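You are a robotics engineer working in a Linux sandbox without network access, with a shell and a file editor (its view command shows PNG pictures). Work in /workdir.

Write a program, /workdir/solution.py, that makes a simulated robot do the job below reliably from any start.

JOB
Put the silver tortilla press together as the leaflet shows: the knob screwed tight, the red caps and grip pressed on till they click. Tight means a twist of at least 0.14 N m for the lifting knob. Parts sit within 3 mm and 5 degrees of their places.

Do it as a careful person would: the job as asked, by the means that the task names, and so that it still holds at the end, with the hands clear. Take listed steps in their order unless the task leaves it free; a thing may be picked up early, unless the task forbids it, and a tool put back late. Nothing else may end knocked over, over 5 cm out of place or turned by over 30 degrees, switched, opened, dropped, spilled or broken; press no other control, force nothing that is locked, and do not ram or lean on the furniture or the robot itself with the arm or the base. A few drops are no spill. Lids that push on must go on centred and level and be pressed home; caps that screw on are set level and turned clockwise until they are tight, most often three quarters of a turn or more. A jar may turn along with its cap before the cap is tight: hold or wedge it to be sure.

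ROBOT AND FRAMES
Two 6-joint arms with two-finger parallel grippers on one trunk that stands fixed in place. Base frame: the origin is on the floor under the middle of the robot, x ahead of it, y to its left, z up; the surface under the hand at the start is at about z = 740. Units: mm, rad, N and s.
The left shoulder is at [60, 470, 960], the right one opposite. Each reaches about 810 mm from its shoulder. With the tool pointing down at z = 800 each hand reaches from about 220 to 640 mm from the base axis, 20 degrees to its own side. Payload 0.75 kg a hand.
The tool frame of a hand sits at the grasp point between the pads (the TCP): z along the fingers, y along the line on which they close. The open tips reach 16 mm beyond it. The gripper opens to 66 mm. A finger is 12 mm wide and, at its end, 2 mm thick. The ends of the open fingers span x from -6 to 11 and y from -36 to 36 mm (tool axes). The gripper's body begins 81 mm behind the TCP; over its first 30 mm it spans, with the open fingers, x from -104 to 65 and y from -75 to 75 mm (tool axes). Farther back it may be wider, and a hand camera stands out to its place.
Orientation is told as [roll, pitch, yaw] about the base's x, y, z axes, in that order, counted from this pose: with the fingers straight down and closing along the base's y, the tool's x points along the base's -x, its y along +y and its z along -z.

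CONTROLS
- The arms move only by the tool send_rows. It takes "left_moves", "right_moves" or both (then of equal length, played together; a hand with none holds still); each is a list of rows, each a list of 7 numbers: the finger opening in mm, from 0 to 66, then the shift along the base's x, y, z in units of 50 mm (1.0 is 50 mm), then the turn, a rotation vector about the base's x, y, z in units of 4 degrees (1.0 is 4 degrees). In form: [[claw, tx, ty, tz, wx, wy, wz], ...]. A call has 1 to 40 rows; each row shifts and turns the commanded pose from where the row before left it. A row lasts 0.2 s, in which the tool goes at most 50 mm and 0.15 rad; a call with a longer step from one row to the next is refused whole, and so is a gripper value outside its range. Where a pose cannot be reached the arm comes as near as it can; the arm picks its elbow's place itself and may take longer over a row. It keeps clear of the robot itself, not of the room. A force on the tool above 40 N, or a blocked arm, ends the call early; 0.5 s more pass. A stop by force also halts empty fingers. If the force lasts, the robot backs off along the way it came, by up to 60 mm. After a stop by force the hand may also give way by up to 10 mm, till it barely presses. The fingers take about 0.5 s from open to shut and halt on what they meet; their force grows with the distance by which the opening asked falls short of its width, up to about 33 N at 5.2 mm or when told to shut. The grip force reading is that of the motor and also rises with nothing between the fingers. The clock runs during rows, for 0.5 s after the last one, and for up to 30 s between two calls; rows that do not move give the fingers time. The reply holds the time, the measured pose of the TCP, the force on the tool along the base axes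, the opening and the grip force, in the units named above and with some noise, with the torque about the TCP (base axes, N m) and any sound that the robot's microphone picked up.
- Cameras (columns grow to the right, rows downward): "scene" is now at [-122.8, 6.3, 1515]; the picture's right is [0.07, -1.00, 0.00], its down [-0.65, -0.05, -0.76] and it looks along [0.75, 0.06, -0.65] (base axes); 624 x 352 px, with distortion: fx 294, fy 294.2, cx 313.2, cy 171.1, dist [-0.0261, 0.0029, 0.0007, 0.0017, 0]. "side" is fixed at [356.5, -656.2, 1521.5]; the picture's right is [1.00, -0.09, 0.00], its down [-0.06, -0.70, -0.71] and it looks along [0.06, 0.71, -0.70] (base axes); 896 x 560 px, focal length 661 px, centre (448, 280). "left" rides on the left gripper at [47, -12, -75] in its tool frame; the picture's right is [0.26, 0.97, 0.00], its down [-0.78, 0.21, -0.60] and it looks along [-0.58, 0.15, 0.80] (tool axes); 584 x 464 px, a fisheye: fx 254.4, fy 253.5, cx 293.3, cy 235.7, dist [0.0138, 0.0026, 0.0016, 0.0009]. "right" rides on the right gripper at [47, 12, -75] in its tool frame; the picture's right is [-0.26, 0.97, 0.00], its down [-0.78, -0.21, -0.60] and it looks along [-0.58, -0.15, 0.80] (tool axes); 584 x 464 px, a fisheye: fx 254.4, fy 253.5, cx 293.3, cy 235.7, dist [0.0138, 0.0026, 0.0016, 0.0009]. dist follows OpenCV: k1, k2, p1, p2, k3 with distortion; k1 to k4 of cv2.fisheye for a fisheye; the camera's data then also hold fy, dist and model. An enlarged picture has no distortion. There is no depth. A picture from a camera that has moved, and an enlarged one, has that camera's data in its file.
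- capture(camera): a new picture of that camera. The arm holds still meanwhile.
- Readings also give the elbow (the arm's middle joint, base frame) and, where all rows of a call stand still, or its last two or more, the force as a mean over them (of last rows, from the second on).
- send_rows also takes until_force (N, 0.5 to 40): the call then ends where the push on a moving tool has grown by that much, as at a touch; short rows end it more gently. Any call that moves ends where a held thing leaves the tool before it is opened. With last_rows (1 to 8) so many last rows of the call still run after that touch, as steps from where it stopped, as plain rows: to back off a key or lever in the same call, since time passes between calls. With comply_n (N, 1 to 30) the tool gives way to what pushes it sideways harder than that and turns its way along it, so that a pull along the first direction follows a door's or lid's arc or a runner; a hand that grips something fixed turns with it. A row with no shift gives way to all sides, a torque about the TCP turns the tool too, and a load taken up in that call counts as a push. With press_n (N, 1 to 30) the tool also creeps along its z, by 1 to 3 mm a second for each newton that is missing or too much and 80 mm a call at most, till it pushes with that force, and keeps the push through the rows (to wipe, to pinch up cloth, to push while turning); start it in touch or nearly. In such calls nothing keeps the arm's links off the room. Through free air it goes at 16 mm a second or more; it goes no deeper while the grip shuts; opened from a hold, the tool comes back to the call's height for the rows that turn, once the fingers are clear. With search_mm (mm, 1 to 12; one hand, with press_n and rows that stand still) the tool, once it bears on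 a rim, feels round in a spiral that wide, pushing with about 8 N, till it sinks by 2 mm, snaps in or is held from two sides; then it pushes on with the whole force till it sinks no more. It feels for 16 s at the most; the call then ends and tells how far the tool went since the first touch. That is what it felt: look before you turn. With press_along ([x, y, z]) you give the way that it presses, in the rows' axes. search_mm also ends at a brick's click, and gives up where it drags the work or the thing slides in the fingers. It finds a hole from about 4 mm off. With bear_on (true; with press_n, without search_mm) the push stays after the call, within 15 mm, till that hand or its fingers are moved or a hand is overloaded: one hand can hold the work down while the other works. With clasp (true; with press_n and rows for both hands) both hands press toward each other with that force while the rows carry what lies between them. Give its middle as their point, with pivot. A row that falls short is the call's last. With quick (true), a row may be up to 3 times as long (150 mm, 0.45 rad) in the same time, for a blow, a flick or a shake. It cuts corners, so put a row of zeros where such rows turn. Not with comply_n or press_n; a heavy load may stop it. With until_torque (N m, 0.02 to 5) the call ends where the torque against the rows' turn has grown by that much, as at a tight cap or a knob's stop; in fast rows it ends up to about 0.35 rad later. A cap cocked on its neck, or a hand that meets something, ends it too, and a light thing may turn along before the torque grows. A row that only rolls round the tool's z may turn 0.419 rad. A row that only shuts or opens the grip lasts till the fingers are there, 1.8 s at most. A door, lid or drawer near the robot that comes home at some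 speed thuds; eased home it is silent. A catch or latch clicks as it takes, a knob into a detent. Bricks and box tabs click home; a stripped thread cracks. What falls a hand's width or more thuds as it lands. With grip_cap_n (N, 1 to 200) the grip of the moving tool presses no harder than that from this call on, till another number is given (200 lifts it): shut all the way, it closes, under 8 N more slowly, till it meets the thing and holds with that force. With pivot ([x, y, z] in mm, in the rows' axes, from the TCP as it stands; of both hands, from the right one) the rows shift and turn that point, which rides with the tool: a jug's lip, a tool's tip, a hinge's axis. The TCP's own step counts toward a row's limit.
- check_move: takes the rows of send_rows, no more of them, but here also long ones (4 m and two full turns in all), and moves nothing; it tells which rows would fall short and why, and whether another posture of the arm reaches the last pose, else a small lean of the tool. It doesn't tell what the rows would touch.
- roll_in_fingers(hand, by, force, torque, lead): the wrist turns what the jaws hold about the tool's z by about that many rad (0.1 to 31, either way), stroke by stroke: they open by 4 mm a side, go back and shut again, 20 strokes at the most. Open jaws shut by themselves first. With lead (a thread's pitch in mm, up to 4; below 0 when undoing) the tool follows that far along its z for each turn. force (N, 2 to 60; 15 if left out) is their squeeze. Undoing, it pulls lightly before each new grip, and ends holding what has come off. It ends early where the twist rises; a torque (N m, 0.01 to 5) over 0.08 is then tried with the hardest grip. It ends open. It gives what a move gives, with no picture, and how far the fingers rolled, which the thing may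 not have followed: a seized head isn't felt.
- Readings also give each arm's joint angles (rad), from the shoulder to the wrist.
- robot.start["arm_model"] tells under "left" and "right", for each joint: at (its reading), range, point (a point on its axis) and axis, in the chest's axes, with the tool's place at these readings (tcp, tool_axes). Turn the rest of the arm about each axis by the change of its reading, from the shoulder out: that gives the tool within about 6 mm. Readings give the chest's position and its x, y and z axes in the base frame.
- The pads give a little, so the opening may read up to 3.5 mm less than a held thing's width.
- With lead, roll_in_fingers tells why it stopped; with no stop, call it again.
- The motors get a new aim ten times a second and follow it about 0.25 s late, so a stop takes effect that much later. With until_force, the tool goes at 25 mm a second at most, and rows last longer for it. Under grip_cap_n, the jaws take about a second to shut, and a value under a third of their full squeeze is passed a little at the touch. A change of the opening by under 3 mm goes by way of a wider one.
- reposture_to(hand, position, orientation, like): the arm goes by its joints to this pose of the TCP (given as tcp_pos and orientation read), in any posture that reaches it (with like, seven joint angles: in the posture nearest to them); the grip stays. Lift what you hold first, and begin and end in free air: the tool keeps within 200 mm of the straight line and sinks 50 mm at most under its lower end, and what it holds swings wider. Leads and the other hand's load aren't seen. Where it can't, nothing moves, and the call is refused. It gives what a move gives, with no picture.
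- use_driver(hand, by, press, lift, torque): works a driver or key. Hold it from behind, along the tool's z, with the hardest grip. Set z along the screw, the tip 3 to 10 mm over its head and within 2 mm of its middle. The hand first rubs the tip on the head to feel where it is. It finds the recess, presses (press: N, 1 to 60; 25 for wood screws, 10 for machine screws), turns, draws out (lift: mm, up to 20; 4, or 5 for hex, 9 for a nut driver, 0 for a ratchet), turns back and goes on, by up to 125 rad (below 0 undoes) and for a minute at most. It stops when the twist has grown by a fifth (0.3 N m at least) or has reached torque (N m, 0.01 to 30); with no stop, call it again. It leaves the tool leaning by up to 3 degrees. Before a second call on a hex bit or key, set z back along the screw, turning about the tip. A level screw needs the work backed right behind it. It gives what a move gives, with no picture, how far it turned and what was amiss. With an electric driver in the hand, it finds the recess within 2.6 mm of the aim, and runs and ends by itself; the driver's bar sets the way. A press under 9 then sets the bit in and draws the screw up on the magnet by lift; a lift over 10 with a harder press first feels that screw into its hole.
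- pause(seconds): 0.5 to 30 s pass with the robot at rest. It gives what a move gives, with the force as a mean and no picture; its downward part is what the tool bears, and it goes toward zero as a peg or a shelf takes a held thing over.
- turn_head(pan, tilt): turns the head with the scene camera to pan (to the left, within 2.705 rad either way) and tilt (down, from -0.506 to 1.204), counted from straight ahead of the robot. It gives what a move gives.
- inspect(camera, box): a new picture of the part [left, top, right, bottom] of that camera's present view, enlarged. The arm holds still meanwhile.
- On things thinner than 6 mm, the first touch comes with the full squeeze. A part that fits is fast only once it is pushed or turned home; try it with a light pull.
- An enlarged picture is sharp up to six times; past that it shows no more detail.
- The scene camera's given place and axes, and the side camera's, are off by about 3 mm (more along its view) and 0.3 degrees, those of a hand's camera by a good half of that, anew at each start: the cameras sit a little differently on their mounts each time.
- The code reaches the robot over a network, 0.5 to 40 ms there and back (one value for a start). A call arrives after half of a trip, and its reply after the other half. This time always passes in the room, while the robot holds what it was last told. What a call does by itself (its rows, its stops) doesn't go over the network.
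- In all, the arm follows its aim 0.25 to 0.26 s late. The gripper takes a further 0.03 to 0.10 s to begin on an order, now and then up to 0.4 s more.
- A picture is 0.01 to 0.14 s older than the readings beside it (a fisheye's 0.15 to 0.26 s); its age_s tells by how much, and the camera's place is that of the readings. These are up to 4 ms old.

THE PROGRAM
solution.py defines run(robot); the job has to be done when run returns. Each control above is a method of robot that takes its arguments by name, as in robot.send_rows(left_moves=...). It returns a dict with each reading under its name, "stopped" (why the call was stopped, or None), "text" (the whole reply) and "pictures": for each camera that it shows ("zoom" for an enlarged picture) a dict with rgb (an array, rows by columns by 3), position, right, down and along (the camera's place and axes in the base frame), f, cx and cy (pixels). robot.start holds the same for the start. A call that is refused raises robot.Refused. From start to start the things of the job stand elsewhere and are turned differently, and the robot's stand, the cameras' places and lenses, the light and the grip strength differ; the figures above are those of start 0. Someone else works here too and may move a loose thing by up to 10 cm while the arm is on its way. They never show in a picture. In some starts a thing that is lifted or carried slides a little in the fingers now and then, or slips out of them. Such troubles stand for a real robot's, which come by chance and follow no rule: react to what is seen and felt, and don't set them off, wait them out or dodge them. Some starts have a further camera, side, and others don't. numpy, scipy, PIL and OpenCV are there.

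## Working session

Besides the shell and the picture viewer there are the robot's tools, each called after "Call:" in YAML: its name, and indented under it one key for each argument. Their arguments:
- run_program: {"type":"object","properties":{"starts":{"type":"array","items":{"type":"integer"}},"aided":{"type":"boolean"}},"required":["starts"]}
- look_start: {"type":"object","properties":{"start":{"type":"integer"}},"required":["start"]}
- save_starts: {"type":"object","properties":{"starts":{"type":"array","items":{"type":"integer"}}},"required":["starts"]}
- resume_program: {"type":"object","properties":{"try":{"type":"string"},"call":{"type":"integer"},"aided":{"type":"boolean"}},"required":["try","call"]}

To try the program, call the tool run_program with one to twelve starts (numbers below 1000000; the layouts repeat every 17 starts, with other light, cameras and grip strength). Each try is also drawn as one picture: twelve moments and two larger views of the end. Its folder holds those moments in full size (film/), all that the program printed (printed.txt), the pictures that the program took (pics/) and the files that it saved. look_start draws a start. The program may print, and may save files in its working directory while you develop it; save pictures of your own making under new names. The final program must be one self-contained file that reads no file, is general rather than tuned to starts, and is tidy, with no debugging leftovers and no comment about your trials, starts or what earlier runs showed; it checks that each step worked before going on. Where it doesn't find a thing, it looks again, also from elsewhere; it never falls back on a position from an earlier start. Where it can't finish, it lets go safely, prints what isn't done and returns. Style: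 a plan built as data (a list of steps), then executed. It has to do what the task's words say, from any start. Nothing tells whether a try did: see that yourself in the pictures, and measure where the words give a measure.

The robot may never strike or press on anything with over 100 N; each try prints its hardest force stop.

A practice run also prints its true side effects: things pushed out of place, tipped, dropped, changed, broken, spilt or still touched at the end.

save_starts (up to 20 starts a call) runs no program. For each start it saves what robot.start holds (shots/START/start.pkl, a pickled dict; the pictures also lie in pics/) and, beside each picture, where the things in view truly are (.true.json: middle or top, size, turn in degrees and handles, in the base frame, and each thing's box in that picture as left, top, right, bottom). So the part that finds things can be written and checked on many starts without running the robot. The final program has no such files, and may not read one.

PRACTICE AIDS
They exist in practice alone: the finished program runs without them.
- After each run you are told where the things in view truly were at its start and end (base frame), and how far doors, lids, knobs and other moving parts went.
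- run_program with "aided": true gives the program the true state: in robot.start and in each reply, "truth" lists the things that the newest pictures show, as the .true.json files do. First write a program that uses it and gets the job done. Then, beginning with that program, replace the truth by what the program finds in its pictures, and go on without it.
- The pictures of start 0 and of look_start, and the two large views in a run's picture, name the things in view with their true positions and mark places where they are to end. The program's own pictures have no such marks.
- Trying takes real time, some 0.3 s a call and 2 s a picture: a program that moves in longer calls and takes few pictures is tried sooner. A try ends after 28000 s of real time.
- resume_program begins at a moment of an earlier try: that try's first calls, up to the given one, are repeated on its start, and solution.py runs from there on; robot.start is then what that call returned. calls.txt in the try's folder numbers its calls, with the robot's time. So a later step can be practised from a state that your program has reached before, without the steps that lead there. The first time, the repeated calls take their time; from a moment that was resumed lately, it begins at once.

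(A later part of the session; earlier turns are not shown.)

Call:
run_program:
  starts: [101,102,104,106,107,108,109,110,111,112,113,114]

```text
start 101: the program ran to its end; ended at 1519 s after 1109 calls; force stops 0; side effects: none; picture: runs/051_start101/film.png
truly, at the start (base frame, mm): press base middle [622.0, 160.0, 798.0], turned -90.0 degrees; lower press plate middle [718.0, 509.0, 766.0], turned -112.0 degrees; upper press plate middle [638.0, -55.0, 772.0], turned -90.0 degrees; press lever middle [547.0, 426.0, 770.0], turned -180.0 degrees; pivot pin middle [497.0, -190.0, 792.0], turned -90.0 degrees; pivot pin middle [557.0, -190.0, 792.0], turned -90.0 degrees; pin cap middle [400.0, -148.0, 749.0], turned -116.0 degrees; pin cap middle [521.0, -247.0, 749.0], turned 43.0 degrees; lever grip middle [543.0, 276.0, 791.0], turned -161.0 degrees; lifting knob middle [401.0, 60.0, 753.0], turned -176.0 degrees; red salsa jar middle [502.0, -335.0, 776.0], turned -100.0 degrees; green salsa jar middle [522.0, -425.0, 776.0], turned -98.0 degrees
truly, at the end (base frame, mm): press base middle [331.0, -45.0, 786.0], turned -90.0 degrees; lower press plate middle [331.0, -46.0, 780.0], turned 90.0 degrees; upper press plate middle [352.0, -45.0, 792.0], turned -90.0 degrees; press lever middle [315.0, -45.0, 820.0], turned -90.0 degrees; pivot pin middle [221.0, -41.0, 819.0], turned 0.0 degrees; pivot pin middle [441.0, -41.0, 783.0], turned 0.0 degrees; pin cap middle [441.0, -78.0, 783.0], turned 0.0 degrees; pin cap middle [221.0, -78.0, 819.0], turned 0.0 degrees; lever grip middle [425.0, -45.0, 820.0], turned 90.0 degrees; lifting knob middle [296.0, 2.0, 797.0], turned 177.0 degrees; brown carton left bottom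 flap middle [262.0, -615.0, 748.0], turned to 0.0 degrees (shut 90.0, open 0.0); brown carton left wall middle [347.0, -615.0, 748.0], turned to 2.0 degrees (shut 90.0, open 0.0); brown carton front bottom flap middle [258.0, -645.0, 742.0], turned to 0.0 degrees (shut 90.0, open 0.0); green salsa jar middle [522.0, -425.0, 776.0], turned -98.0 degrees; red salsa jar middle [502.0, -335.0, 776.0], turned -100.0 degrees; brown carton middle [347.0, -645.0, 742.0], turned -90.0 degrees
truly, parts that move: brown carton left bottom flap turns from 90 (shut) to 0 (open) degrees: 0 at the start, 0 to 0 on the way, 0 at the end; brown carton left wall turns from 90 (shut) to 0 (open) degrees: 2 at the start, 2 to 2 on the way, 2 at the end; brown carton front bottom flap turns from 90 (shut) to 0 (open) degrees: 0 at the start, 0 to 0 on the way, 0 at the end; brown carton left top flap turns from 90 (shut) to 0 (open) degrees: 0 at the start, 0 to 0 on the way, 0 at the end; brown carton front top flap turns from 90 (shut) to 0 (open) degrees: 0 at the start, 0 to 0 on the way, 0 at the end
The tortilla press is put together.

start 102: the program ran to its end; ended at 625 s after 457 calls; force stops 0; side effects: none; picture: runs/051_start102/film.png
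truly, at the start (base frame, mm): press base middle [558.0, 137.0, 798.0], turned -74.0 degrees; lower press plate middle [668.0, 466.0, 766.0], turned -115.0 degrees; upper press plate middle [588.0, -105.0, 772.0], turned -90.0 degrees; press lever middle [497.0, 376.0, 770.0], turned -180.0 degrees; pivot pin middle [447.0, -240.0, 792.0], turned -90.0 degrees; pivot pin middle [507.0, -240.0, 792.0], turned -90.0 degrees; pin cap middle [356.0, -176.0, 749.0], turned 55.0 degrees; pin cap middle [457.0, -153.0, 761.0], turned -89.0 degrees; lever grip middle [430.0, 387.0, 791.0], turned -92.0 degrees; lifting knob middle [679.0, -291.0, 753.0], turned 86.0 degrees; brown carton left top flap middle [382.0, -665.0, 748.0], turned to 0.0 degrees (shut 90.0, open 0.0); brown carton left wall middle [297.0, -665.0, 748.0], turned to 2.0 degrees (shut 90.0, open 0.0); brown carton middle [297.0, -695.0, 742.0], turned -90.0 degrees; brown carton front top flap middle [386.0, -695.0, 742.0], turned to 0.0 degrees (shut 90.0, open 0.0); black bean box middle [497.0, -685.0, 772.0], turned -5.0 degrees; brown carton left bottom flap middle [212.0, -665.0, 748.0], turned to 0.0 degrees (shut 90.0, open 0.0)
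truly, at the end (base frame, mm): press base middle [352.0, -24.0, 793.0], turned -91.0 degrees; lower press plate middle [354.0, -24.0, 787.0], turned 89.0 degrees; upper press plate middle [229.0, -353.0, 760.0], turned 178.0 degrees; press lever middle [497.0, 376.0, 770.0], turned -180.0 degrees; pivot pin middle [279.0, 219.0, 748.0], turned -49.0 degrees; pivot pin middle [320.0, 181.0, 748.0], turned 95.0 degrees; pin cap middle [293.0, -207.0, 749.0], turned 50.0 degrees; pin cap middle [358.0, -226.0, 749.0], turned -76.0 degrees; lever grip middle [430.0, 387.0, 791.0], turned -92.0 degrees; lifting knob middle [679.0, -291.0, 753.0], turned 86.0 degrees; red salsa jar middle [452.0, -385.0, 776.0], turned -100.0 degrees; green salsa jar middle [472.0, -475.0, 776.0], turned -98.0 degrees; brown carton left wall middle [297.0, -665.0, 748.0], turned to 2.0 degrees (shut 90.0, open 0.0); masa flour box middle [492.0, -580.0, 777.0], turned -7.0 degrees; brown carton left bottom flap middle [212.0, -665.0, 748.0], turned to 0.0 degrees (shut 90.0, open 0.0); brown carton left top flap middle [382.0, -665.0, 748.0], turned to 0.0 degrees (shut 90.0, open 0.0)
truly, parts that move: brown carton left top flap turns from 90 (shut) to 0 (open) degrees: 0 at the start, 0 to 0 on the way, 0 at the end; brown carton left wall turns from 90 (shut) to 0 (open) degrees: 2 at the start, 2 to 2 on the way, 2 at the end; brown carton front top flap turns from 90 (shut) to 0 (open) degrees: 0 at the start, 0 to 0 on the way, 0 at the end; brown carton left bottom flap turns from 90 (shut) to 0 (open) degrees: 0 at the start, 0 to 0 on the way, 0 at the end
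Could not lay the upper plate between the low ears: no hand can pick up the upper plate.
Not done: lay the upper plate between the low ears; push a pin through the hinge; press a cap on the hinge pin; set the knob on its stud; screw the knob tight; centre the upper plate; lay the lever between the tall ears; push a pin through the lever; press a cap on the lever pin; press the grip on the lever; look the press over.

start 104: the program ran to its end; ended at 1434 s after 1037 calls; force stops 0; side effects: none; picture: runs/051_start104/film.png
truly, at the start (base frame, mm): press base middle [572.0, 160.0, 798.0], turned -90.0 degrees; lower press plate middle [627.0, 462.0, 766.0], turned -81.0 degrees; upper press plate middle [639.0, -44.0, 772.0], turned -94.0 degrees; press lever middle [497.0, 426.0, 770.0], turned 180.0 degrees; pivot pin middle [447.0, -190.0, 792.0], turned -90.0 degrees; pivot pin middle [507.0, -190.0, 792.0], turned -90.0 degrees; pin cap middle [447.0, -266.0, 749.0], turned -148.0 degrees; pin cap middle [481.0, -24.0, 761.0], turned -51.0 degrees; lever grip middle [624.0, 295.0, 791.0], turned 78.0 degrees; lifting knob middle [347.0, 116.0, 753.0], turned -7.0 degrees; red salsa jar middle [452.0, -335.0, 776.0], turned -100.0 degrees; blue parts board middle [572.0, 160.0, 768.0], turned -90.0 degrees; green salsa jar middle [472.0, -425.0, 776.0], turned -98.0 degrees
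truly, at the end (base frame, mm): press base middle [358.0, -65.0, 793.0], turned -92.0 degrees; lower press plate middle [357.0, -66.0, 787.0], turned -92.0 degrees; upper press plate middle [377.0, -65.0, 801.0], turned -93.0 degrees; press lever middle [338.0, -64.0, 825.0], turned -92.0 degrees; pivot pin middle [245.0, -57.0, 814.0], turned -3.0 degrees; pivot pin middle [467.0, -65.0, 802.0], turned 177.0 degrees; pin cap middle [244.0, -94.0, 814.0], turned -2.0 degrees; pin cap middle [466.0, -102.0, 802.0], turned 178.0 degrees; lever grip middle [447.0, -68.0, 836.0], turned -82.0 degrees; lifting knob middle [323.0, -15.0, 799.0], turned -33.0 degrees; green salsa jar middle [472.0, -425.0, 776.0], turned -98.0 degrees; brown carton left wall middle [297.0, -615.0, 748.0], turned to 2.0 degrees (shut 90.0, open 0.0); red salsa jar middle [452.0, -335.0, 776.0], turned -100.0 degrees; brown carton left bottom flap middle [212.0, -615.0, 748.0], turned to 0.0 degrees (shut 90.0, open 0.0); masa flour box middle [492.0, -530.0, 777.0], turned -7.0 degrees; brown carton left top flap middle [382.0, -615.0, 748.0], turned to 0.0 degrees (shut 90.0, open 0.0)
truly, parts that move: brown carton left wall turns from 90 (shut) to 0 (open) degrees: 2 at the start, 2 to 2 on the way, 2 at the end; brown carton left bottom flap turns from 90 (shut) to 0 (open) degrees: 0 at the start, 0 to 0 on the way, 0 at the end; brown carton left top flap turns from 90 (shut) to 0 (open) degrees: 0 at the start, 0 to 0 on the way, 0 at the end; brown carton front top flap turns from 90 (shut) to 0 (open) degrees: 0 at the start, 0 to 0 on the way, 0 at the end
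The tortilla press is put together.

start 106: the program ran to its end; ended at 1388 s after 944 calls; force stops 0; side effects: none; picture: runs/051_start106/film.png
truly, at the start (base frame, mm): press base middle [348.0, 203.0, 793.0], turned 160.0 degrees; lower press plate middle [644.0, 455.0, 766.0], turned -107.0 degrees; upper press plate middle [588.0, -105.0, 772.0], turned -90.0 degrees; press lever middle [497.0, 376.0, 770.0], turned -180.0 degrees; pivot pin middle [447.0, -240.0, 792.0], turned -90.0 degrees; pivot pin middle [507.0, -240.0, 792.0], turned -90.0 degrees; pin cap middle [494.0, -322.0, 749.0], turned -168.0 degrees; pin cap middle [459.0, -84.0, 761.0], turned -70.0 degrees; lever grip middle [420.0, 387.0, 791.0], turned -102.0 degrees; lifting knob middle [374.0, -251.0, 753.0], turned 172.0 degrees; blue parts board middle [572.0, 110.0, 768.0], turned -90.0 degrees; red salsa jar middle [452.0, -385.0, 776.0], turned -100.0 degrees
truly, at the end (base frame, mm): press base middle [404.0, -31.0, 793.0], turned 90.0 degrees; lower press plate middle [403.0, -31.0, 787.0], turned 90.0 degrees; upper press plate middle [383.0, -30.0, 796.0], turned 90.0 degrees; press lever middle [415.0, -31.0, 828.0], turned 90.0 degrees; pivot pin middle [295.0, -35.0, 778.0], turned 180.0 degrees; pivot pin middle [509.0, -35.0, 838.0], turned -1.0 degrees; pin cap middle [509.0, 2.0, 838.0], turned 0.0 degrees; pin cap middle [295.0, 2.0, 778.0], turned 0.0 degrees; lever grip middle [306.0, -32.0, 816.0], turned -90.0 degrees; lifting knob middle [438.0, -77.0, 807.0], turned -169.0 degrees; red salsa jar middle [452.0, -385.0, 776.0], turned -100.0 degrees; green salsa jar middle [472.0, -475.0, 776.0], turned -98.0 degrees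; brown carton left wall middle [297.0, -665.0, 748.0], turned to 2.0 degrees (shut 90.0, open 0.0); masa flour box middle [492.0, -580.0, 777.0], turned -7.0 degrees; brown carton left bottom flap middle [212.0, -665.0, 748.0], turned to 0.0 degrees (shut 90.0, open 0.0); brown carton left top flap middle [382.0, -665.0, 748.0], turned to 0.0 degrees (shut 90.0, open 0.0)
truly, parts that move: brown carton left wall turns from 90 (shut) to 0 (open) degrees: 2 at the start, 2 to 2 on the way, 2 at the end; brown carton left bottom flap turns from 90 (shut) to 0 (open) degrees: 0 at the start, 0 to 0 on the way, 0 at the end; brown carton left top flap turns from 90 (shut) to 0 (open) degrees: 0 at the start, 0 to 0 on the way, 0 at the end; brown carton front top flap turns from 90 (shut) to 0 (open) degrees: 0 at the start, 0 to 0 on the way, 0 at the end
The tortilla press is put together.

start 107: the program ran to its end; ended at 1194 s after 816 calls; force stops 0; side effects: none; picture: runs/051_start107/film.png
truly, at the start (base frame, mm): press base middle [606.0, 156.0, 798.0], turned -91.0 degrees; lower press plate middle [632.0, 375.0, 766.0], turned -90.0 degrees; upper press plate middle [540.0, -110.0, 772.0], turned -84.0 degrees; press lever middle [497.0, 376.0, 770.0], turned 180.0 degrees; pivot pin middle [447.0, -240.0, 792.0], turned -90.0 degrees; pivot pin middle [507.0, -240.0, 792.0], turned -90.0 degrees; pin cap middle [344.0, -131.0, 749.0], turned -165.0 degrees; pin cap middle [494.0, -304.0, 749.0], turned -117.0 degrees; lever grip middle [367.0, 180.0, 752.0], turned -92.0 degrees; lifting knob middle [549.0, -313.0, 753.0], turned -60.0 degrees; red salsa jar middle [452.0, -385.0, 776.0], turned -100.0 degrees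; green salsa jar middle [472.0, -475.0, 776.0], turned -98.0 degrees; blue parts board middle [572.0, 110.0, 768.0], turned -90.0 degrees
truly, at the end (base frame, mm): press base middle [358.0, -14.0, 793.0], turned -76.0 degrees; lower press plate middle [359.0, -15.0, 787.0], turned 104.0 degrees; upper press plate middle [376.0, -8.0, 800.0], turned -77.0 degrees; press lever middle [341.0, -17.0, 825.0], turned -76.0 degrees; pivot pin middle [463.0, 16.0, 801.0], turned 12.0 degrees; pivot pin middle [248.0, -37.0, 815.0], turned -168.0 degrees; pin cap middle [472.0, -20.0, 801.0], turned 13.0 degrees; pin cap middle [257.0, -73.0, 816.0], turned -165.0 degrees; lever grip middle [446.0, 9.0, 835.0], turned 103.0 degrees; lifting knob middle [311.0, 25.0, 799.0], turned 6.0 degrees; red salsa jar middle [452.0, -385.0, 776.0], turned -100.0 degrees; green salsa jar middle [472.0, -475.0, 776.0], turned -98.0 degrees; brown carton left wall middle [297.0, -665.0, 748.0], turned to 2.0 degrees (shut 90.0, open 0.0); masa flour box middle [492.0, -580.0, 777.0], turned -7.0 degrees; brown carton left bottom flap middle [212.0, -665.0, 748.0], turned to 0.0 degrees (shut 90.0, open 0.0); brown carton left top flap middle [382.0, -665.0, 748.0], turned to 0.0 degrees (shut 90.0, open 0.0)
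truly, parts that move: brown carton left wall turns from 90 (shut) to 0 (open) degrees: 2 at the start, 2 to 2 on the way, 2 at the end; brown carton left bottom flap turns from 90 (shut) to 0 (open) degrees: 0 at the start, 0 to 0 on the way, 0 at the end; brown carton left top flap turns from 90 (shut) to 0 (open) degrees: 0 at the start, 0 to 0 on the way, 0 at the end; brown carton front top flap turns from 90 (shut) to 0 (open) degrees: 0 at the start, 0 to 0 on the way, 0 at the end
The tortilla press is put together.

start 108: the program ran to its end; ended at 1152 s after 753 calls; force stops 0; side effects: none; picture: runs/051_start108/film.png
truly, at the start (base frame, mm): press base middle [440.0, 99.0, 793.0], turned 84.0 degrees; lower press plate middle [635.0, 326.0, 766.0], turned -91.0 degrees; upper press plate middle [581.0, -153.0, 772.0], turned -91.0 degrees; press lever middle [500.0, 329.0, 770.0], turned 179.0 degrees; pivot pin middle [438.0, -285.0, 792.0], turned -91.0 degrees; pivot pin middle [498.0, -286.0, 792.0], turned -91.0 degrees; pin cap middle [463.0, -342.0, 749.0], turned 141.0 degrees; pin cap middle [543.0, -365.0, 749.0], turned -88.0 degrees; lever grip middle [451.0, 256.0, 791.0], turned -87.0 degrees; lifting knob middle [402.0, -128.0, 765.0], turned -178.0 degrees; red salsa jar middle [452.0, -435.0, 776.0], turned -100.0 degrees; blue parts board middle [570.0, 62.0, 768.0], turned -91.0 degrees
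truly, at the end (base frame, mm): press base middle [403.0, -20.0, 793.0], turned 96.0 degrees; lower press plate middle [403.0, -21.0, 787.0], turned -84.0 degrees; upper press plate middle [382.0, -23.0, 796.0], turned 96.0 degrees; press lever middle [415.0, -18.0, 828.0], turned 96.0 degrees; pivot pin middle [295.0, -36.0, 779.0], turned -174.0 degrees; pivot pin middle [509.0, -12.0, 838.0], turned 6.0 degrees; pin cap middle [291.0, 1.0, 778.0], turned -174.0 degrees; pin cap middle [505.0, 25.0, 838.0], turned -174.0 degrees; lever grip middle [306.0, -30.0, 816.0], turned 120.0 degrees; lifting knob middle [441.0, -65.0, 807.0], turned 141.0 degrees; red salsa jar middle [452.0, -435.0, 776.0], turned -100.0 degrees; green salsa jar middle [472.0, -525.0, 776.0], turned -98.0 degrees; masa flour box middle [492.0, -630.0, 777.0], turned -7.0 degrees; brown carton left wall middle [297.0, -715.0, 748.0], turned to 2.0 degrees (shut 90.0, open 0.0); brown carton left bottom flap middle [212.0, -715.0, 748.0], turned to 0.0 degrees (shut 90.0, open 0.0); brown carton left top flap middle [382.0, -715.0, 748.0], turned to 0.0 degrees (shut 90.0, open 0.0)
truly, parts that move: brown carton left wall turns from 90 (shut) to 0 (open) degrees: 2 at the start, 2 to 2 on the way, 2 at the end; brown carton left bottom flap turns from 90 (shut) to 0 (open) degrees: 0 at the start, 0 to 0 on the way, 0 at the end; brown carton left top flap turns from 90 (shut) to 0 (open) degrees: 0 at the start, 0 to 0 on the way, 0 at the end; brown carton front top flap turns from 90 (shut) to 0 (open) degrees: 0 at the start, 0 to 0 on the way, 0 at the end
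The tortilla press is put together.

start 109: the program ran to its end; ended at 1132 s after 742 calls; force stops 0; side effects: none; picture: runs/051_start109/film.png
truly, at the start (base frame, mm): press base middle [488.0, 266.0, 798.0], turned -83.0 degrees; lower press plate middle [636.0, 554.0, 766.0], turned -10.0 degrees; upper press plate middle [587.0, 45.0, 772.0], turned -90.0 degrees; press lever middle [497.0, 526.0, 770.0], turned -180.0 degrees; pivot pin middle [447.0, -90.0, 792.0], turned -90.0 degrees; pivot pin middle [507.0, -90.0, 792.0], turned -90.0 degrees; pin cap middle [694.0, 180.0, 761.0], turned 173.0 degrees; pin cap middle [431.0, -174.0, 749.0], turned -136.0 degrees; lever grip middle [722.0, 289.0, 791.0], turned -85.0 degrees; lifting knob middle [379.0, -30.0, 753.0], turned 122.0 degrees; red salsa jar middle [452.0, -235.0, 776.0], turned -100.0 degrees; green salsa jar middle [472.0, -325.0, 776.0], turned -98.0 degrees
truly, at the end (base frame, mm): press base middle [384.0, 83.0, 793.0], turned -90.0 degrees; lower press plate middle [385.0, 82.0, 787.0], turned -91.0 degrees; upper press plate middle [402.0, 83.0, 801.0], turned -90.0 degrees; press lever middle [366.0, 83.0, 825.0], turned -90.0 degrees; pivot pin middle [493.0, 86.0, 802.0], turned 0.0 degrees; pivot pin middle [272.0, 88.0, 815.0], turned -1.0 degrees; pin cap middle [272.0, 51.0, 815.0], turned 180.0 degrees; pin cap middle [493.0, 49.0, 802.0], turned 180.0 degrees; lever grip middle [475.0, 82.0, 836.0], turned -99.0 degrees; lifting knob middle [347.0, 130.0, 799.0], turned 36.0 degrees; brown carton left wall middle [297.0, -515.0, 748.0], turned to 2.0 degrees (shut 90.0, open 0.0); brown carton left bottom flap middle [212.0,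 -515.0, 748.0], turned to 0.0 degrees (shut 90.0, open 0.0); brown carton middle [297.0, -545.0, 742.0], turned -90.0 degrees; brown carton front bottom flap middle [208.0, -545.0, 742.0], turned to 0.0 degrees (shut 90.0, open 0.0); brown carton left top flap middle [382.0, -515.0, 748.0], turned to 0.0 degrees (shut 90.0, open 0.0); brown carton front top flap middle [386.0, -545.0, 742.0], turned to 0.0 degrees (shut 90.0, open 0.0)
truly, parts that move: brown carton left wall turns from 90 (shut) to 0 (open) degrees: 2 at the start, 2 to 2 on the way, 2 at the end; brown carton left bottom flap turns from 90 (shut) to 0 (open) degrees: 0 at the start, 0 to 0 on the way, 0 at the end; brown carton left top flap turns from 90 (shut) to 0 (open) degrees: 0 at the start, 0 to 0 on the way, 0 at the end; brown carton front bottom flap turns from 90 (shut) to 0 (open) degrees: 0 at the start, 0 to 0 on the way, 0 at the end; brown carton front top flap turns from 90 (shut) to 0 (open) degrees: 0 at the start, 0 to 0 on the way, 0 at the end
The tortilla press is put together.

start 110: the program ran to its end; ended at 1416 s after 986 calls; force stops 0; side effects: none; picture: runs/051_start110/film.png
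truly, at the start (base frame, mm): press base middle [496.0, 255.0, 798.0], turned 88.0 degrees; lower press plate middle [632.0, 525.0, 766.0], turned -90.0 degrees; upper press plate middle [617.0, 25.0, 772.0], turned 178.0 degrees; press lever middle [497.0, 526.0, 770.0], turned -180.0 degrees; pivot pin middle [447.0, -90.0, 792.0], turned -90.0 degrees; pivot pin middle [507.0, -90.0, 792.0], turned -90.0 degrees; pin cap middle [422.0, -165.0, 749.0], turned -21.0 degrees; pin cap middle [371.0, 20.0, 749.0], turned -36.0 degrees; lever grip middle [367.0, 109.0, 752.0], turned 92.0 degrees; lifting knob middle [654.0, -163.0, 753.0], turned -45.0 degrees; red salsa jar middle [452.0, -235.0, 776.0], turned -100.0 degrees; green salsa jar middle [472.0, -325.0, 776.0], turned -98.0 degrees
truly, at the end (base frame, mm): press base middle [380.0, 89.0, 793.0], turned 83.0 degrees; lower press plate middle [380.0, 89.0, 787.0], turned -96.0 degrees; upper press plate middle [359.0, 92.0, 796.0], turned 83.0 degrees; press lever middle [391.0, 88.0, 828.0], turned 83.0 degrees; pivot pin middle [272.0, 98.0, 778.0], turned 173.0 degrees; pivot pin middle [484.0, 73.0, 838.0], turned 173.0 degrees; pin cap middle [489.0, 109.0, 838.0], turned -7.0 degrees; pin cap middle [276.0, 135.0, 778.0], turned 173.0 degrees; lever grip middle [283.0, 101.0, 816.0], turned 89.0 degrees; lifting knob middle [408.0, 38.0, 807.0], turned 31.0 degrees; brown carton left wall middle [297.0, -515.0, 748.0], turned to 2.0 degrees (shut 90.0, open 0.0); brown carton left bottom flap middle [212.0, -515.0, 748.0], turned to 0.0 degrees (shut 90.0, open 0.0); brown carton middle [297.0, -545.0, 742.0], turned -90.0 degrees; brown carton front bottom flap middle [208.0, -545.0, 742.0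], turned to 0.0 degrees (shut 90.0, open 0.0); brown carton left top flap middle [382.0, -515.0, 748.0], turned to 0.0 degrees (shut 90.0, open 0.0); brown carton front top flap middle [386.0, -545.0, 742.0], turned to 0.0 degrees (shut 90.0, open 0.0)
truly, parts that move: brown carton left wall turns from 90 (shut) to 0 (open) degrees: 2 at the start, 2 to 2 on the way, 2 at the end; brown carton left bottom flap turns from 90 (shut) to 0 (open) degrees: 0 at the start, 0 to 0 on the way, 0 at the end; brown carton left top flap turns from 90 (shut) to 0 (open) degrees: 0 at the start, 0 to 0 on the way, 0 at the end; brown carton front bottom flap turns from 90 (shut) to 0 (open) degrees: 0 at the start, 0 to 0 on the way, 0 at the end; brown carton front top flap turns from 90 (shut) to 0 (open) degrees: 0 at the start, 0 to 0 on the way, 0 at the end
The tortilla press is put together.

start 111: the program ran to its end; ended at 1405 s after 975 calls; force stops 0; side effects: none; picture: runs/051_start111/film.png
truly, at the start (base frame, mm): press base middle [572.0, 210.0, 798.0], turned -90.0 degrees; lower press plate middle [647.0, 507.0, 766.0], turned 92.0 degrees; upper press plate middle [588.0, -5.0, 772.0], turned -90.0 degrees; press lever middle [497.0, 476.0, 770.0], turned -180.0 degrees; pivot pin middle [447.0, -140.0, 792.0], turned -90.0 degrees; pivot pin middle [507.0, -140.0, 792.0], turned -90.0 degrees; pin cap middle [394.0, -181.0, 749.0], turned 134.0 degrees; pin cap middle [375.0, -33.0, 749.0], turned 74.0 degrees; lever grip middle [366.0, 131.0, 779.0], turned -29.0 degrees; lifting knob middle [339.0, -127.0, 753.0], turned -104.0 degrees; red salsa jar middle [452.0, -285.0, 776.0], turned -100.0 degrees; blue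 parts board middle [572.0, 210.0, 768.0], turned -90.0 degrees; green salsa jar middle [472.0, -375.0, 776.0], turned -98.0 degrees
truly, at the end (base frame, mm): press base middle [367.0, 96.0, 793.0], turned -79.0 degrees; lower press plate middle [367.0, 94.0, 787.0], turned -78.0 degrees; upper press plate middle [386.0, 100.0, 801.0], turned -79.0 degrees; press lever middle [348.0, 91.0, 825.0], turned -79.0 degrees; pivot pin middle [255.0, 78.0, 814.0], turned -168.0 degrees; pivot pin middle [474.0, 121.0, 802.0], turned -169.0 degrees; pin cap middle [263.0, 41.0, 814.0], turned -168.0 degrees; pin cap middle [481.0, 85.0, 802.0], turned 11.0 degrees; lever grip middle [455.0, 112.0, 836.0], turned -85.0 degrees; lifting knob middle [322.0, 135.0, 800.0], turned 165.0 degrees; brown carton left wall middle [297.0, -565.0, 748.0], turned to 2.0 degrees (shut 90.0, open 0.0); brown carton left bottom flap middle [212.0, -565.0, 748.0], turned to 0.0 degrees (shut 90.0, open 0.0); brown carton middle [297.0, -595.0, 742.0], turned -90.0 degrees; brown carton left top flap middle [382.0, -565.0, 748.0], turned to 0.0 degrees (shut 90.0, open 0.0); brown carton front bottom flap middle [208.0, -595.0, 742.0], turned to 0.0 degrees (shut 90.0, open 0.0); green salsa jar middle [472.0, -375.0, 776.0], turned -98.0 degrees
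truly, parts that move: brown carton left wall turns from 90 (shut) to 0 (open) degrees: 2 at the start, 2 to 2 on the way, 2 at the end; brown carton left bottom flap turns from 90 (shut) to 0 (open) degrees: 0 at the start, 0 to 0 on the way, 0 at the end; brown carton left top flap turns from 90 (shut) to 0 (open) degrees: 0 at the start, 0 to 0 on the way, 0 at the end; brown carton front bottom flap turns from 90 (shut) to 0 (open) degrees: 0 at the start, 0 to 0 on the way, 0 at the end; brown carton front top flap turns from 90 (shut) to 0 (open) degrees: 0 at the start, 0 to 0 on the way, 0 at the end
The tortilla press is put together.

start 112: the program ran to its end; ended at 1361 s after 951 calls; force stops 0; side effects: none; picture: runs/051_start112/film.png
truly, at the start (base frame, mm): press base middle [572.0, 160.0, 798.0], turned -90.0 degrees; lower press plate middle [639.0, 491.0, 766.0], turned 83.0 degrees; upper press plate middle [627.0, -112.0, 772.0], turned 2.0 degrees; press lever middle [497.0, 426.0, 770.0], turned 180.0 degrees; pivot pin middle [447.0, -190.0, 792.0], turned -90.0 degrees; pivot pin middle [507.0, -190.0, 792.0], turned -90.0 degrees; pin cap middle [363.0, -85.0, 749.0], turned -49.0 degrees; pin cap middle [581.0, -245.0, 749.0], turned -10.0 degrees; lever grip middle [375.0, 374.0, 779.0], turned -101.0 degrees; lifting knob middle [477.0, 25.0, 765.0], turned 35.0 degrees; red salsa jar middle [452.0, -335.0, 776.0], turned -100.0 degrees; green salsa jar middle [472.0, -425.0, 776.0], turned -98.0 degrees; blue parts board middle [572.0, 160.0, 768.0], turned -90.0 degrees
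truly, at the end (base frame, mm): press base middle [369.0, -37.0, 793.0], turned -89.0 degrees; lower press plate middle [368.0, -38.0, 787.0], turned -89.0 degrees; upper press plate middle [387.0, -36.0, 801.0], turned -89.0 degrees; press lever middle [350.0, -37.0, 825.0], turned -88.0 degrees; pivot pin middle [256.0, -36.0, 814.0], turned -177.0 degrees; pivot pin middle [478.0, -31.0, 802.0], turned 1.0 degrees; pin cap middle [257.0, -73.0, 814.0], turned 2.0 degrees; pin cap middle [478.0, -68.0, 802.0], turned -179.0 degrees; lever grip middle [459.0, -34.0, 836.0], turned 89.0 degrees; lifting knob middle [331.0, 10.0, 799.0], turned 154.0 degrees; green salsa jar middle [472.0, -425.0, 776.0], turned -98.0 degrees; brown carton left wall middle [297.0, -615.0, 748.0], turned to 2.0 degrees (shut 90.0, open 0.0); red salsa jar middle [452.0, -335.0, 776.0], turned -100.0 degrees; brown carton left bottom flap middle [212.0, -615.0, 748.0], turned to 0.0 degrees (shut 90.0, open 0.0); masa flour box middle [492.0, -530.0, 777.0], turned -7.0 degrees; brown carton left top flap middle [382.0, -615.0, 748.0], turned to 0.0 degrees (shut 90.0, open 0.0)
truly, parts that move: brown carton left wall turns from 90 (shut) to 0 (open) degrees: 2 at the start, 2 to 2 on the way, 2 at the end; brown carton left bottom flap turns from 90 (shut) to 0 (open) degrees: 0 at the start, 0 to 0 on the way, 0 at the end; brown carton left top flap turns from 90 (shut) to 0 (open) degrees: 0 at the start, 0 to 0 on the way, 0 at the end; brown carton front top flap turns from 90 (shut) to 0 (open) degrees: 0 at the start, 0 to 0 on the way, 0 at the end
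The tortilla press is put together.

start 113: the program ran to its end; ended at 1360 s after 930 calls; force stops 0; side effects: none; picture: runs/051_start113/film.png
truly, at the start (base frame, mm): press base middle [623.0, 195.0, 798.0], turned 89.0 degrees; lower press plate middle [632.0, 425.0, 766.0], turned -90.0 degrees; upper press plate middle [572.0, -5.0, 772.0], turned 93.0 degrees; press lever middle [497.0, 426.0, 770.0], turned 180.0 degrees; pivot pin middle [447.0, -190.0, 792.0], turned -90.0 degrees; pivot pin middle [507.0, -190.0, 792.0], turned -90.0 degrees; pin cap middle [575.0, -262.0, 749.0], turned -85.0 degrees; pin cap middle [427.0, -81.0, 761.0], turned -162.0 degrees; lever grip middle [367.0, 55.0, 779.0], turned 99.0 degrees; lifting knob middle [427.0, 96.0, 765.0], turned -87.0 degrees; red salsa jar middle [452.0, -335.0, 776.0], turned -100.0 degrees; blue parts board middle [572.0, 160.0, 768.0], turned -90.0 degrees; green salsa jar middle [472.0, -425.0, 776.0], turned -98.0 degrees
truly, at the end (base frame, mm): press base middle [377.0, 99.0, 793.0], turned 88.0 degrees; lower press plate middle [376.0, 98.0, 787.0], turned -93.0 degrees; upper press plate middle [356.0, 100.0, 796.0], turned 88.0 degrees; press lever middle [388.0, 99.0, 828.0], turned 87.0 degrees; pivot pin middle [268.0, 100.0, 778.0], turned 178.0 degrees; pivot pin middle [483.0, 91.0, 838.0], turned 178.0 degrees; pin cap middle [484.0, 128.0, 838.0], turned 178.0 degrees; pin cap middle [270.0, 137.0, 778.0], turned -2.0 degrees; lever grip middle [279.0, 104.0, 816.0], turned 49.0 degrees; lifting knob middle [409.0, 50.0, 807.0], turned -109.0 degrees; green salsa jar middle [472.0, -425.0, 776.0], turned -98.0 degrees; brown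 carton left wall middle [297.0, -615.0, 748.0], turned to 2.0 degrees (shut 90.0, open 0.0); brown carton left bottom flap middle [212.0, -615.0, 748.0], turned to 0.0 degrees (shut 90.0, open 0.0); red salsa jar middle [452.0, -335.0, 776.0], turned -100.0 degrees; masa flour box middle [492.0, -530.0, 777.0], turned -7.0 degrees; brown carton left top flap middle [382.0, -615.0, 748.0], turned to 0.0 degrees (shut 90.0, open 0.0)
truly, parts that move: brown carton left wall turns from 90 (shut) to 0 (open) degrees: 2 at the start, 2 to 2 on the way, 2 at the end; brown carton left bottom flap turns from 90 (shut) to 0 (open) degrees: 0 at the start, 0 to 0 on the way, 0 at the end; brown carton left top flap turns from 90 (shut) to 0 (open) degrees: 0 at the start, 0 to 0 on the way, 0 at the end
The tortilla press is put together.

start 114: the program ran to its end; ended at 1324 s after 913 calls; force stops 0; side effects: none; picture: runs/051_start114/film.png
truly, at the start (base frame, mm): press base middle [431.0, 103.0, 793.0], turned -104.0 degrees; lower press plate middle [615.0, 444.0, 766.0], turned 99.0 degrees; upper press plate middle [588.0, -105.0, 772.0], turned -90.0 degrees; press lever middle [497.0, 376.0, 770.0], turned -180.0 degrees; pivot pin middle [447.0, -240.0, 792.0], turned -90.0 degrees; pivot pin middle [507.0, -240.0, 792.0], turned -90.0 degrees; pin cap middle [704.0, -299.0, 749.0], turned 52.0 degrees; pin cap middle [750.0, -262.0, 749.0], turned -86.0 degrees; lever grip middle [376.0, 319.0, 779.0], turned -176.0 degrees; lifting knob middle [414.0, -167.0, 765.0], turned 78.0 degrees; red salsa jar middle [452.0, -385.0, 776.0], turned -100.0 degrees
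truly, at the end (base frame, mm): press base middle [373.0, -41.0, 793.0], turned -92.0 degrees; lower press plate middle [374.0, -41.0, 787.0], turned 88.0 degrees; upper press plate middle [392.0, -41.0, 801.0], turned -92.0 degrees; press lever middle [354.0, -40.0, 825.0], turned -91.0 degrees; pivot pin middle [260.0, -33.0, 814.0], turned -2.0 degrees; pivot pin middle [482.0, -40.0, 802.0], turned -2.0 degrees; pin cap middle [481.0, -77.0, 802.0], turned 178.0 degrees; pin cap middle [259.0, -70.0, 814.0], turned 178.0 degrees; lever grip middle [463.0, -42.0, 836.0], turned -71.0 degrees; lifting knob middle [337.0, 8.0, 799.0], turned 114.0 degrees; red salsa jar middle [452.0, -385.0, 776.0], turned -100.0 degrees; green salsa jar middle [472.0, -475.0, 776.0], turned -98.0 degrees; brown carton left wall middle [297.0, -665.0, 748.0], turned to 2.0 degrees (shut 90.0, open 0.0); masa flour box middle [492.0, -580.0, 777.0], turned -7.0 degrees; brown carton left bottom flap middle [212.0, -665.0, 748.0], turned to 0.0 degrees (shut 90.0, open 0.0); brown carton left top flap middle [382.0, -665.0, 748.0], turned to 0.0 degrees (shut 90.0, open 0.0)
truly, parts that move: brown carton left wall turns from 90 (shut) to 0 (open) degrees: 2 at the start, 2 to 2 on the way, 2 at the end; brown carton left bottom flap turns from 90 (shut) to 0 (open) degrees: 0 at the start, 0 to 0 on the way, 0 at the end; brown carton left top flap turns from 90 (shut) to 0 (open) degrees: 0 at the start, 0 to 0 on the way, 0 at the end
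The tortilla press is put together.
```

View /workdir/runs/051_start102/film.png

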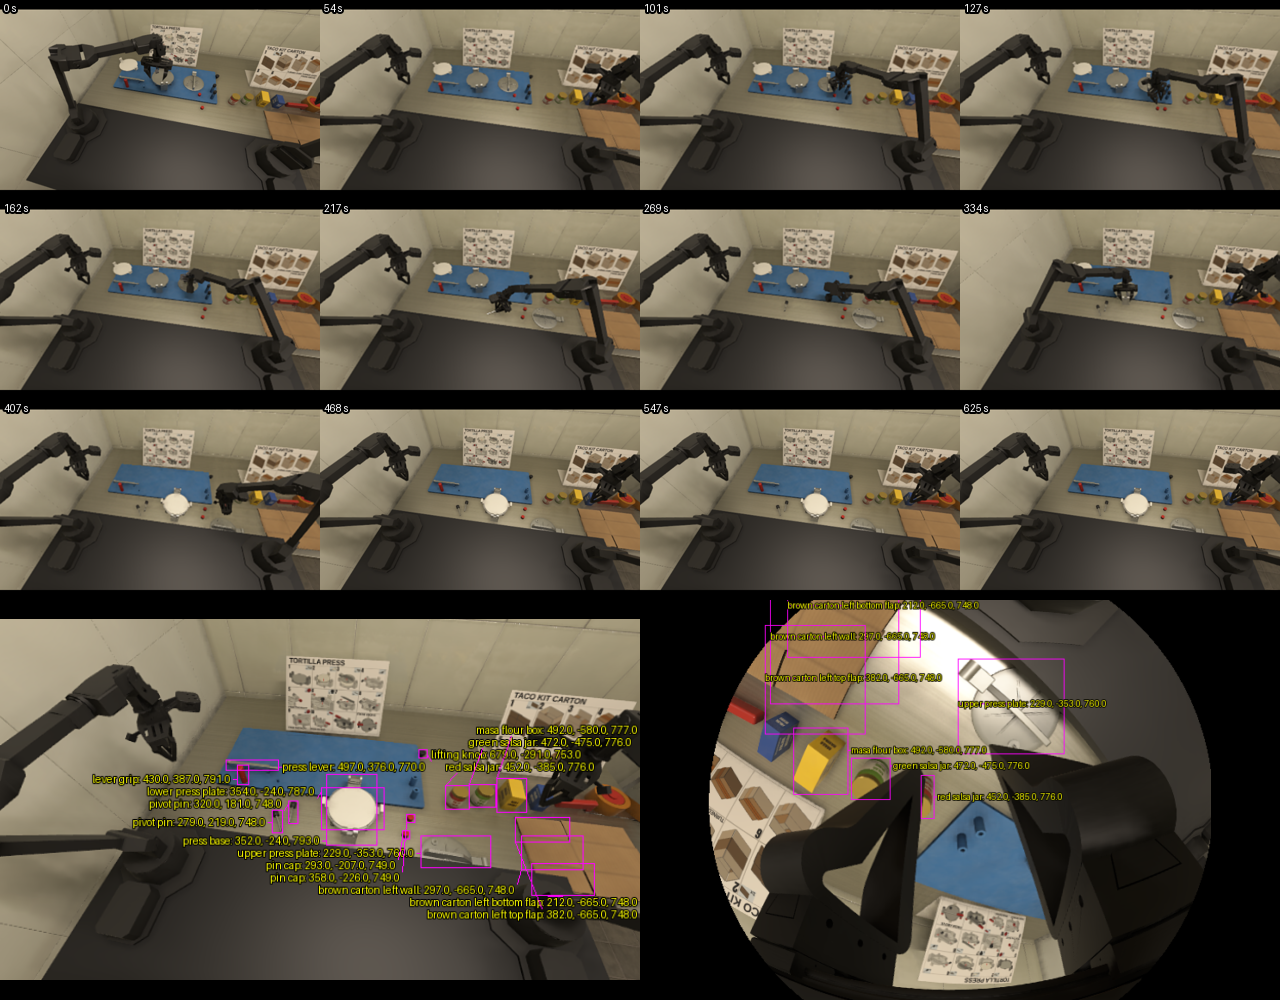

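```bash
cd /workdir; ls runs/051_start102 runs/051_start102/film; ls runs/051_start102/pics | wc -l; cut -c1-170 runs/051_start102/calls.txt | sed -n '1,5p;330,460p'
```

```text
runs/051_start102:
calls.txt
film
film.png
pics
printed.txt
solution.py

runs/051_start102/film:
00_0s.png
01_54s.png
02_101s.png
03_127s.png
04_162s.png
05_217s.png
06_269s.png
07_334s.png
08_407s.png
09_468s.png
10_547s.png
11_625s.png
418
1 0.8 s reposture_to
2 0.9 s capture
3 1.6 s reposture_to
4 1.7 s capture
5 4.3 s send_rows
330 482.7 s capture
331 487.3 s send_rows
332 488.3 s turn_head
333 488.3 s capture
334 488.3 s inspect
335 490.1 s inspect
336 491.2 s inspect
337 491.9 s inspect
338 492.4 s inspect
339 492.8 s inspect
340 493.2 s inspect
341 493.9 s inspect
342 494.1 s inspect
343 497.8 s send_rows
344 498.8 s pause
345 498.8 s capture
346 502.2 s send_rows
347 503.2 s pause
348 503.2 s capture
349 507.9 s send_rows
350 508.9 s turn_head
351 508.9 s capture
352 508.9 s inspect
353 510.5 s inspect
354 511.6 s inspect
355 512.3 s inspect
356 512.8 s inspect
357 513.3 s inspect
358 513.6 s inspect
359 514.3 s inspect
360 514.5 s inspect
361 517.9 s send_rows
362 518.9 s pause
363 518.9 s capture
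364 522.6 s send_rows
365 523.6 s pause
366 523.6 s capture
367 527.8 s send_rows
368 528.8 s turn_head
369 528.8 s capture
370 528.9 s inspect
371 530.8 s inspect
372 531.9 s inspect
373 532.6 s inspect
374 533.0 s inspect
375 533.4 s inspect
376 533.7 s inspect
377 534.3 s inspect
378 534.4 s inspect
379 537.7 s send_rows
380 538.7 s pause
381 538.7 s capture
382 541.5 s send_rows
383 542.5 s pause
384 542.6 s capture
385 546.5 s send_rows
386 547.5 s turn_head
387 547.5 s capture
388 547.5 s inspect
389 548.9 s inspect
390 549.7 s inspect
391 550.2 s inspect
392 550.6 s inspect
393 551.0 s inspect
394 551.3 s inspect
395 551.9 s inspect
396 552.0 s inspect
397 555.7 s send_rows
398 556.7 s pause
399 556.7 s capture
400 559.6 s send_rows
401 560.6 s pause
402 560.6 s capture
403 564.7 s send_rows
404 565.7 s turn_head
405 565.7 s capture
406 565.8 s inspect
407 567.3 s inspect
408 568.3 s inspect
409 568.9 s inspect
410 569.4 s inspect
411 569.8 s inspect
412 570.2 s inspect
413 570.8 s inspect
414 571.0 s inspect
415 574.5 s send_rows
416 575.5 s pause
417 575.5 s capture
418 578.7 s send_rows
419 579.7 s pause
420 579.7 s capture
421 583.9 s send_rows
422 584.9 s turn_head
423 584.9 s capture
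424 584.9 s inspect
425 586.4 s inspect
426 587.4 s inspect
427 588.2 s inspect
428 588.7 s inspect
429 589.2 s inspect
430 589.6 s inspect
431 590.3 s inspect
432 590.5 s inspect
433 594.2 s send_rows
434 595.2 s pause
435 595.2 s capture
436 598.7 s send_rows
437 599.7 s pause
438 599.7 s capture
439 604.1 s send_rows
440 605.1 s turn_head
441 605.1 s capture
442 605.1 s inspect
443 607.1 s inspect
444 608.1 s inspect
445 608.9 s inspect
446 609.3 s inspect
447 609.8 s inspect
448 610.2 s inspect
449 610.9 s inspect
450 611.1 s inspect
451 614.7 s send_rows
452 615.7 s pause
453 615.7 s capture
454 619.3 s send_rows
455 620.3 s pause
456 620.3 s capture
457 624.7 s send_rows
```

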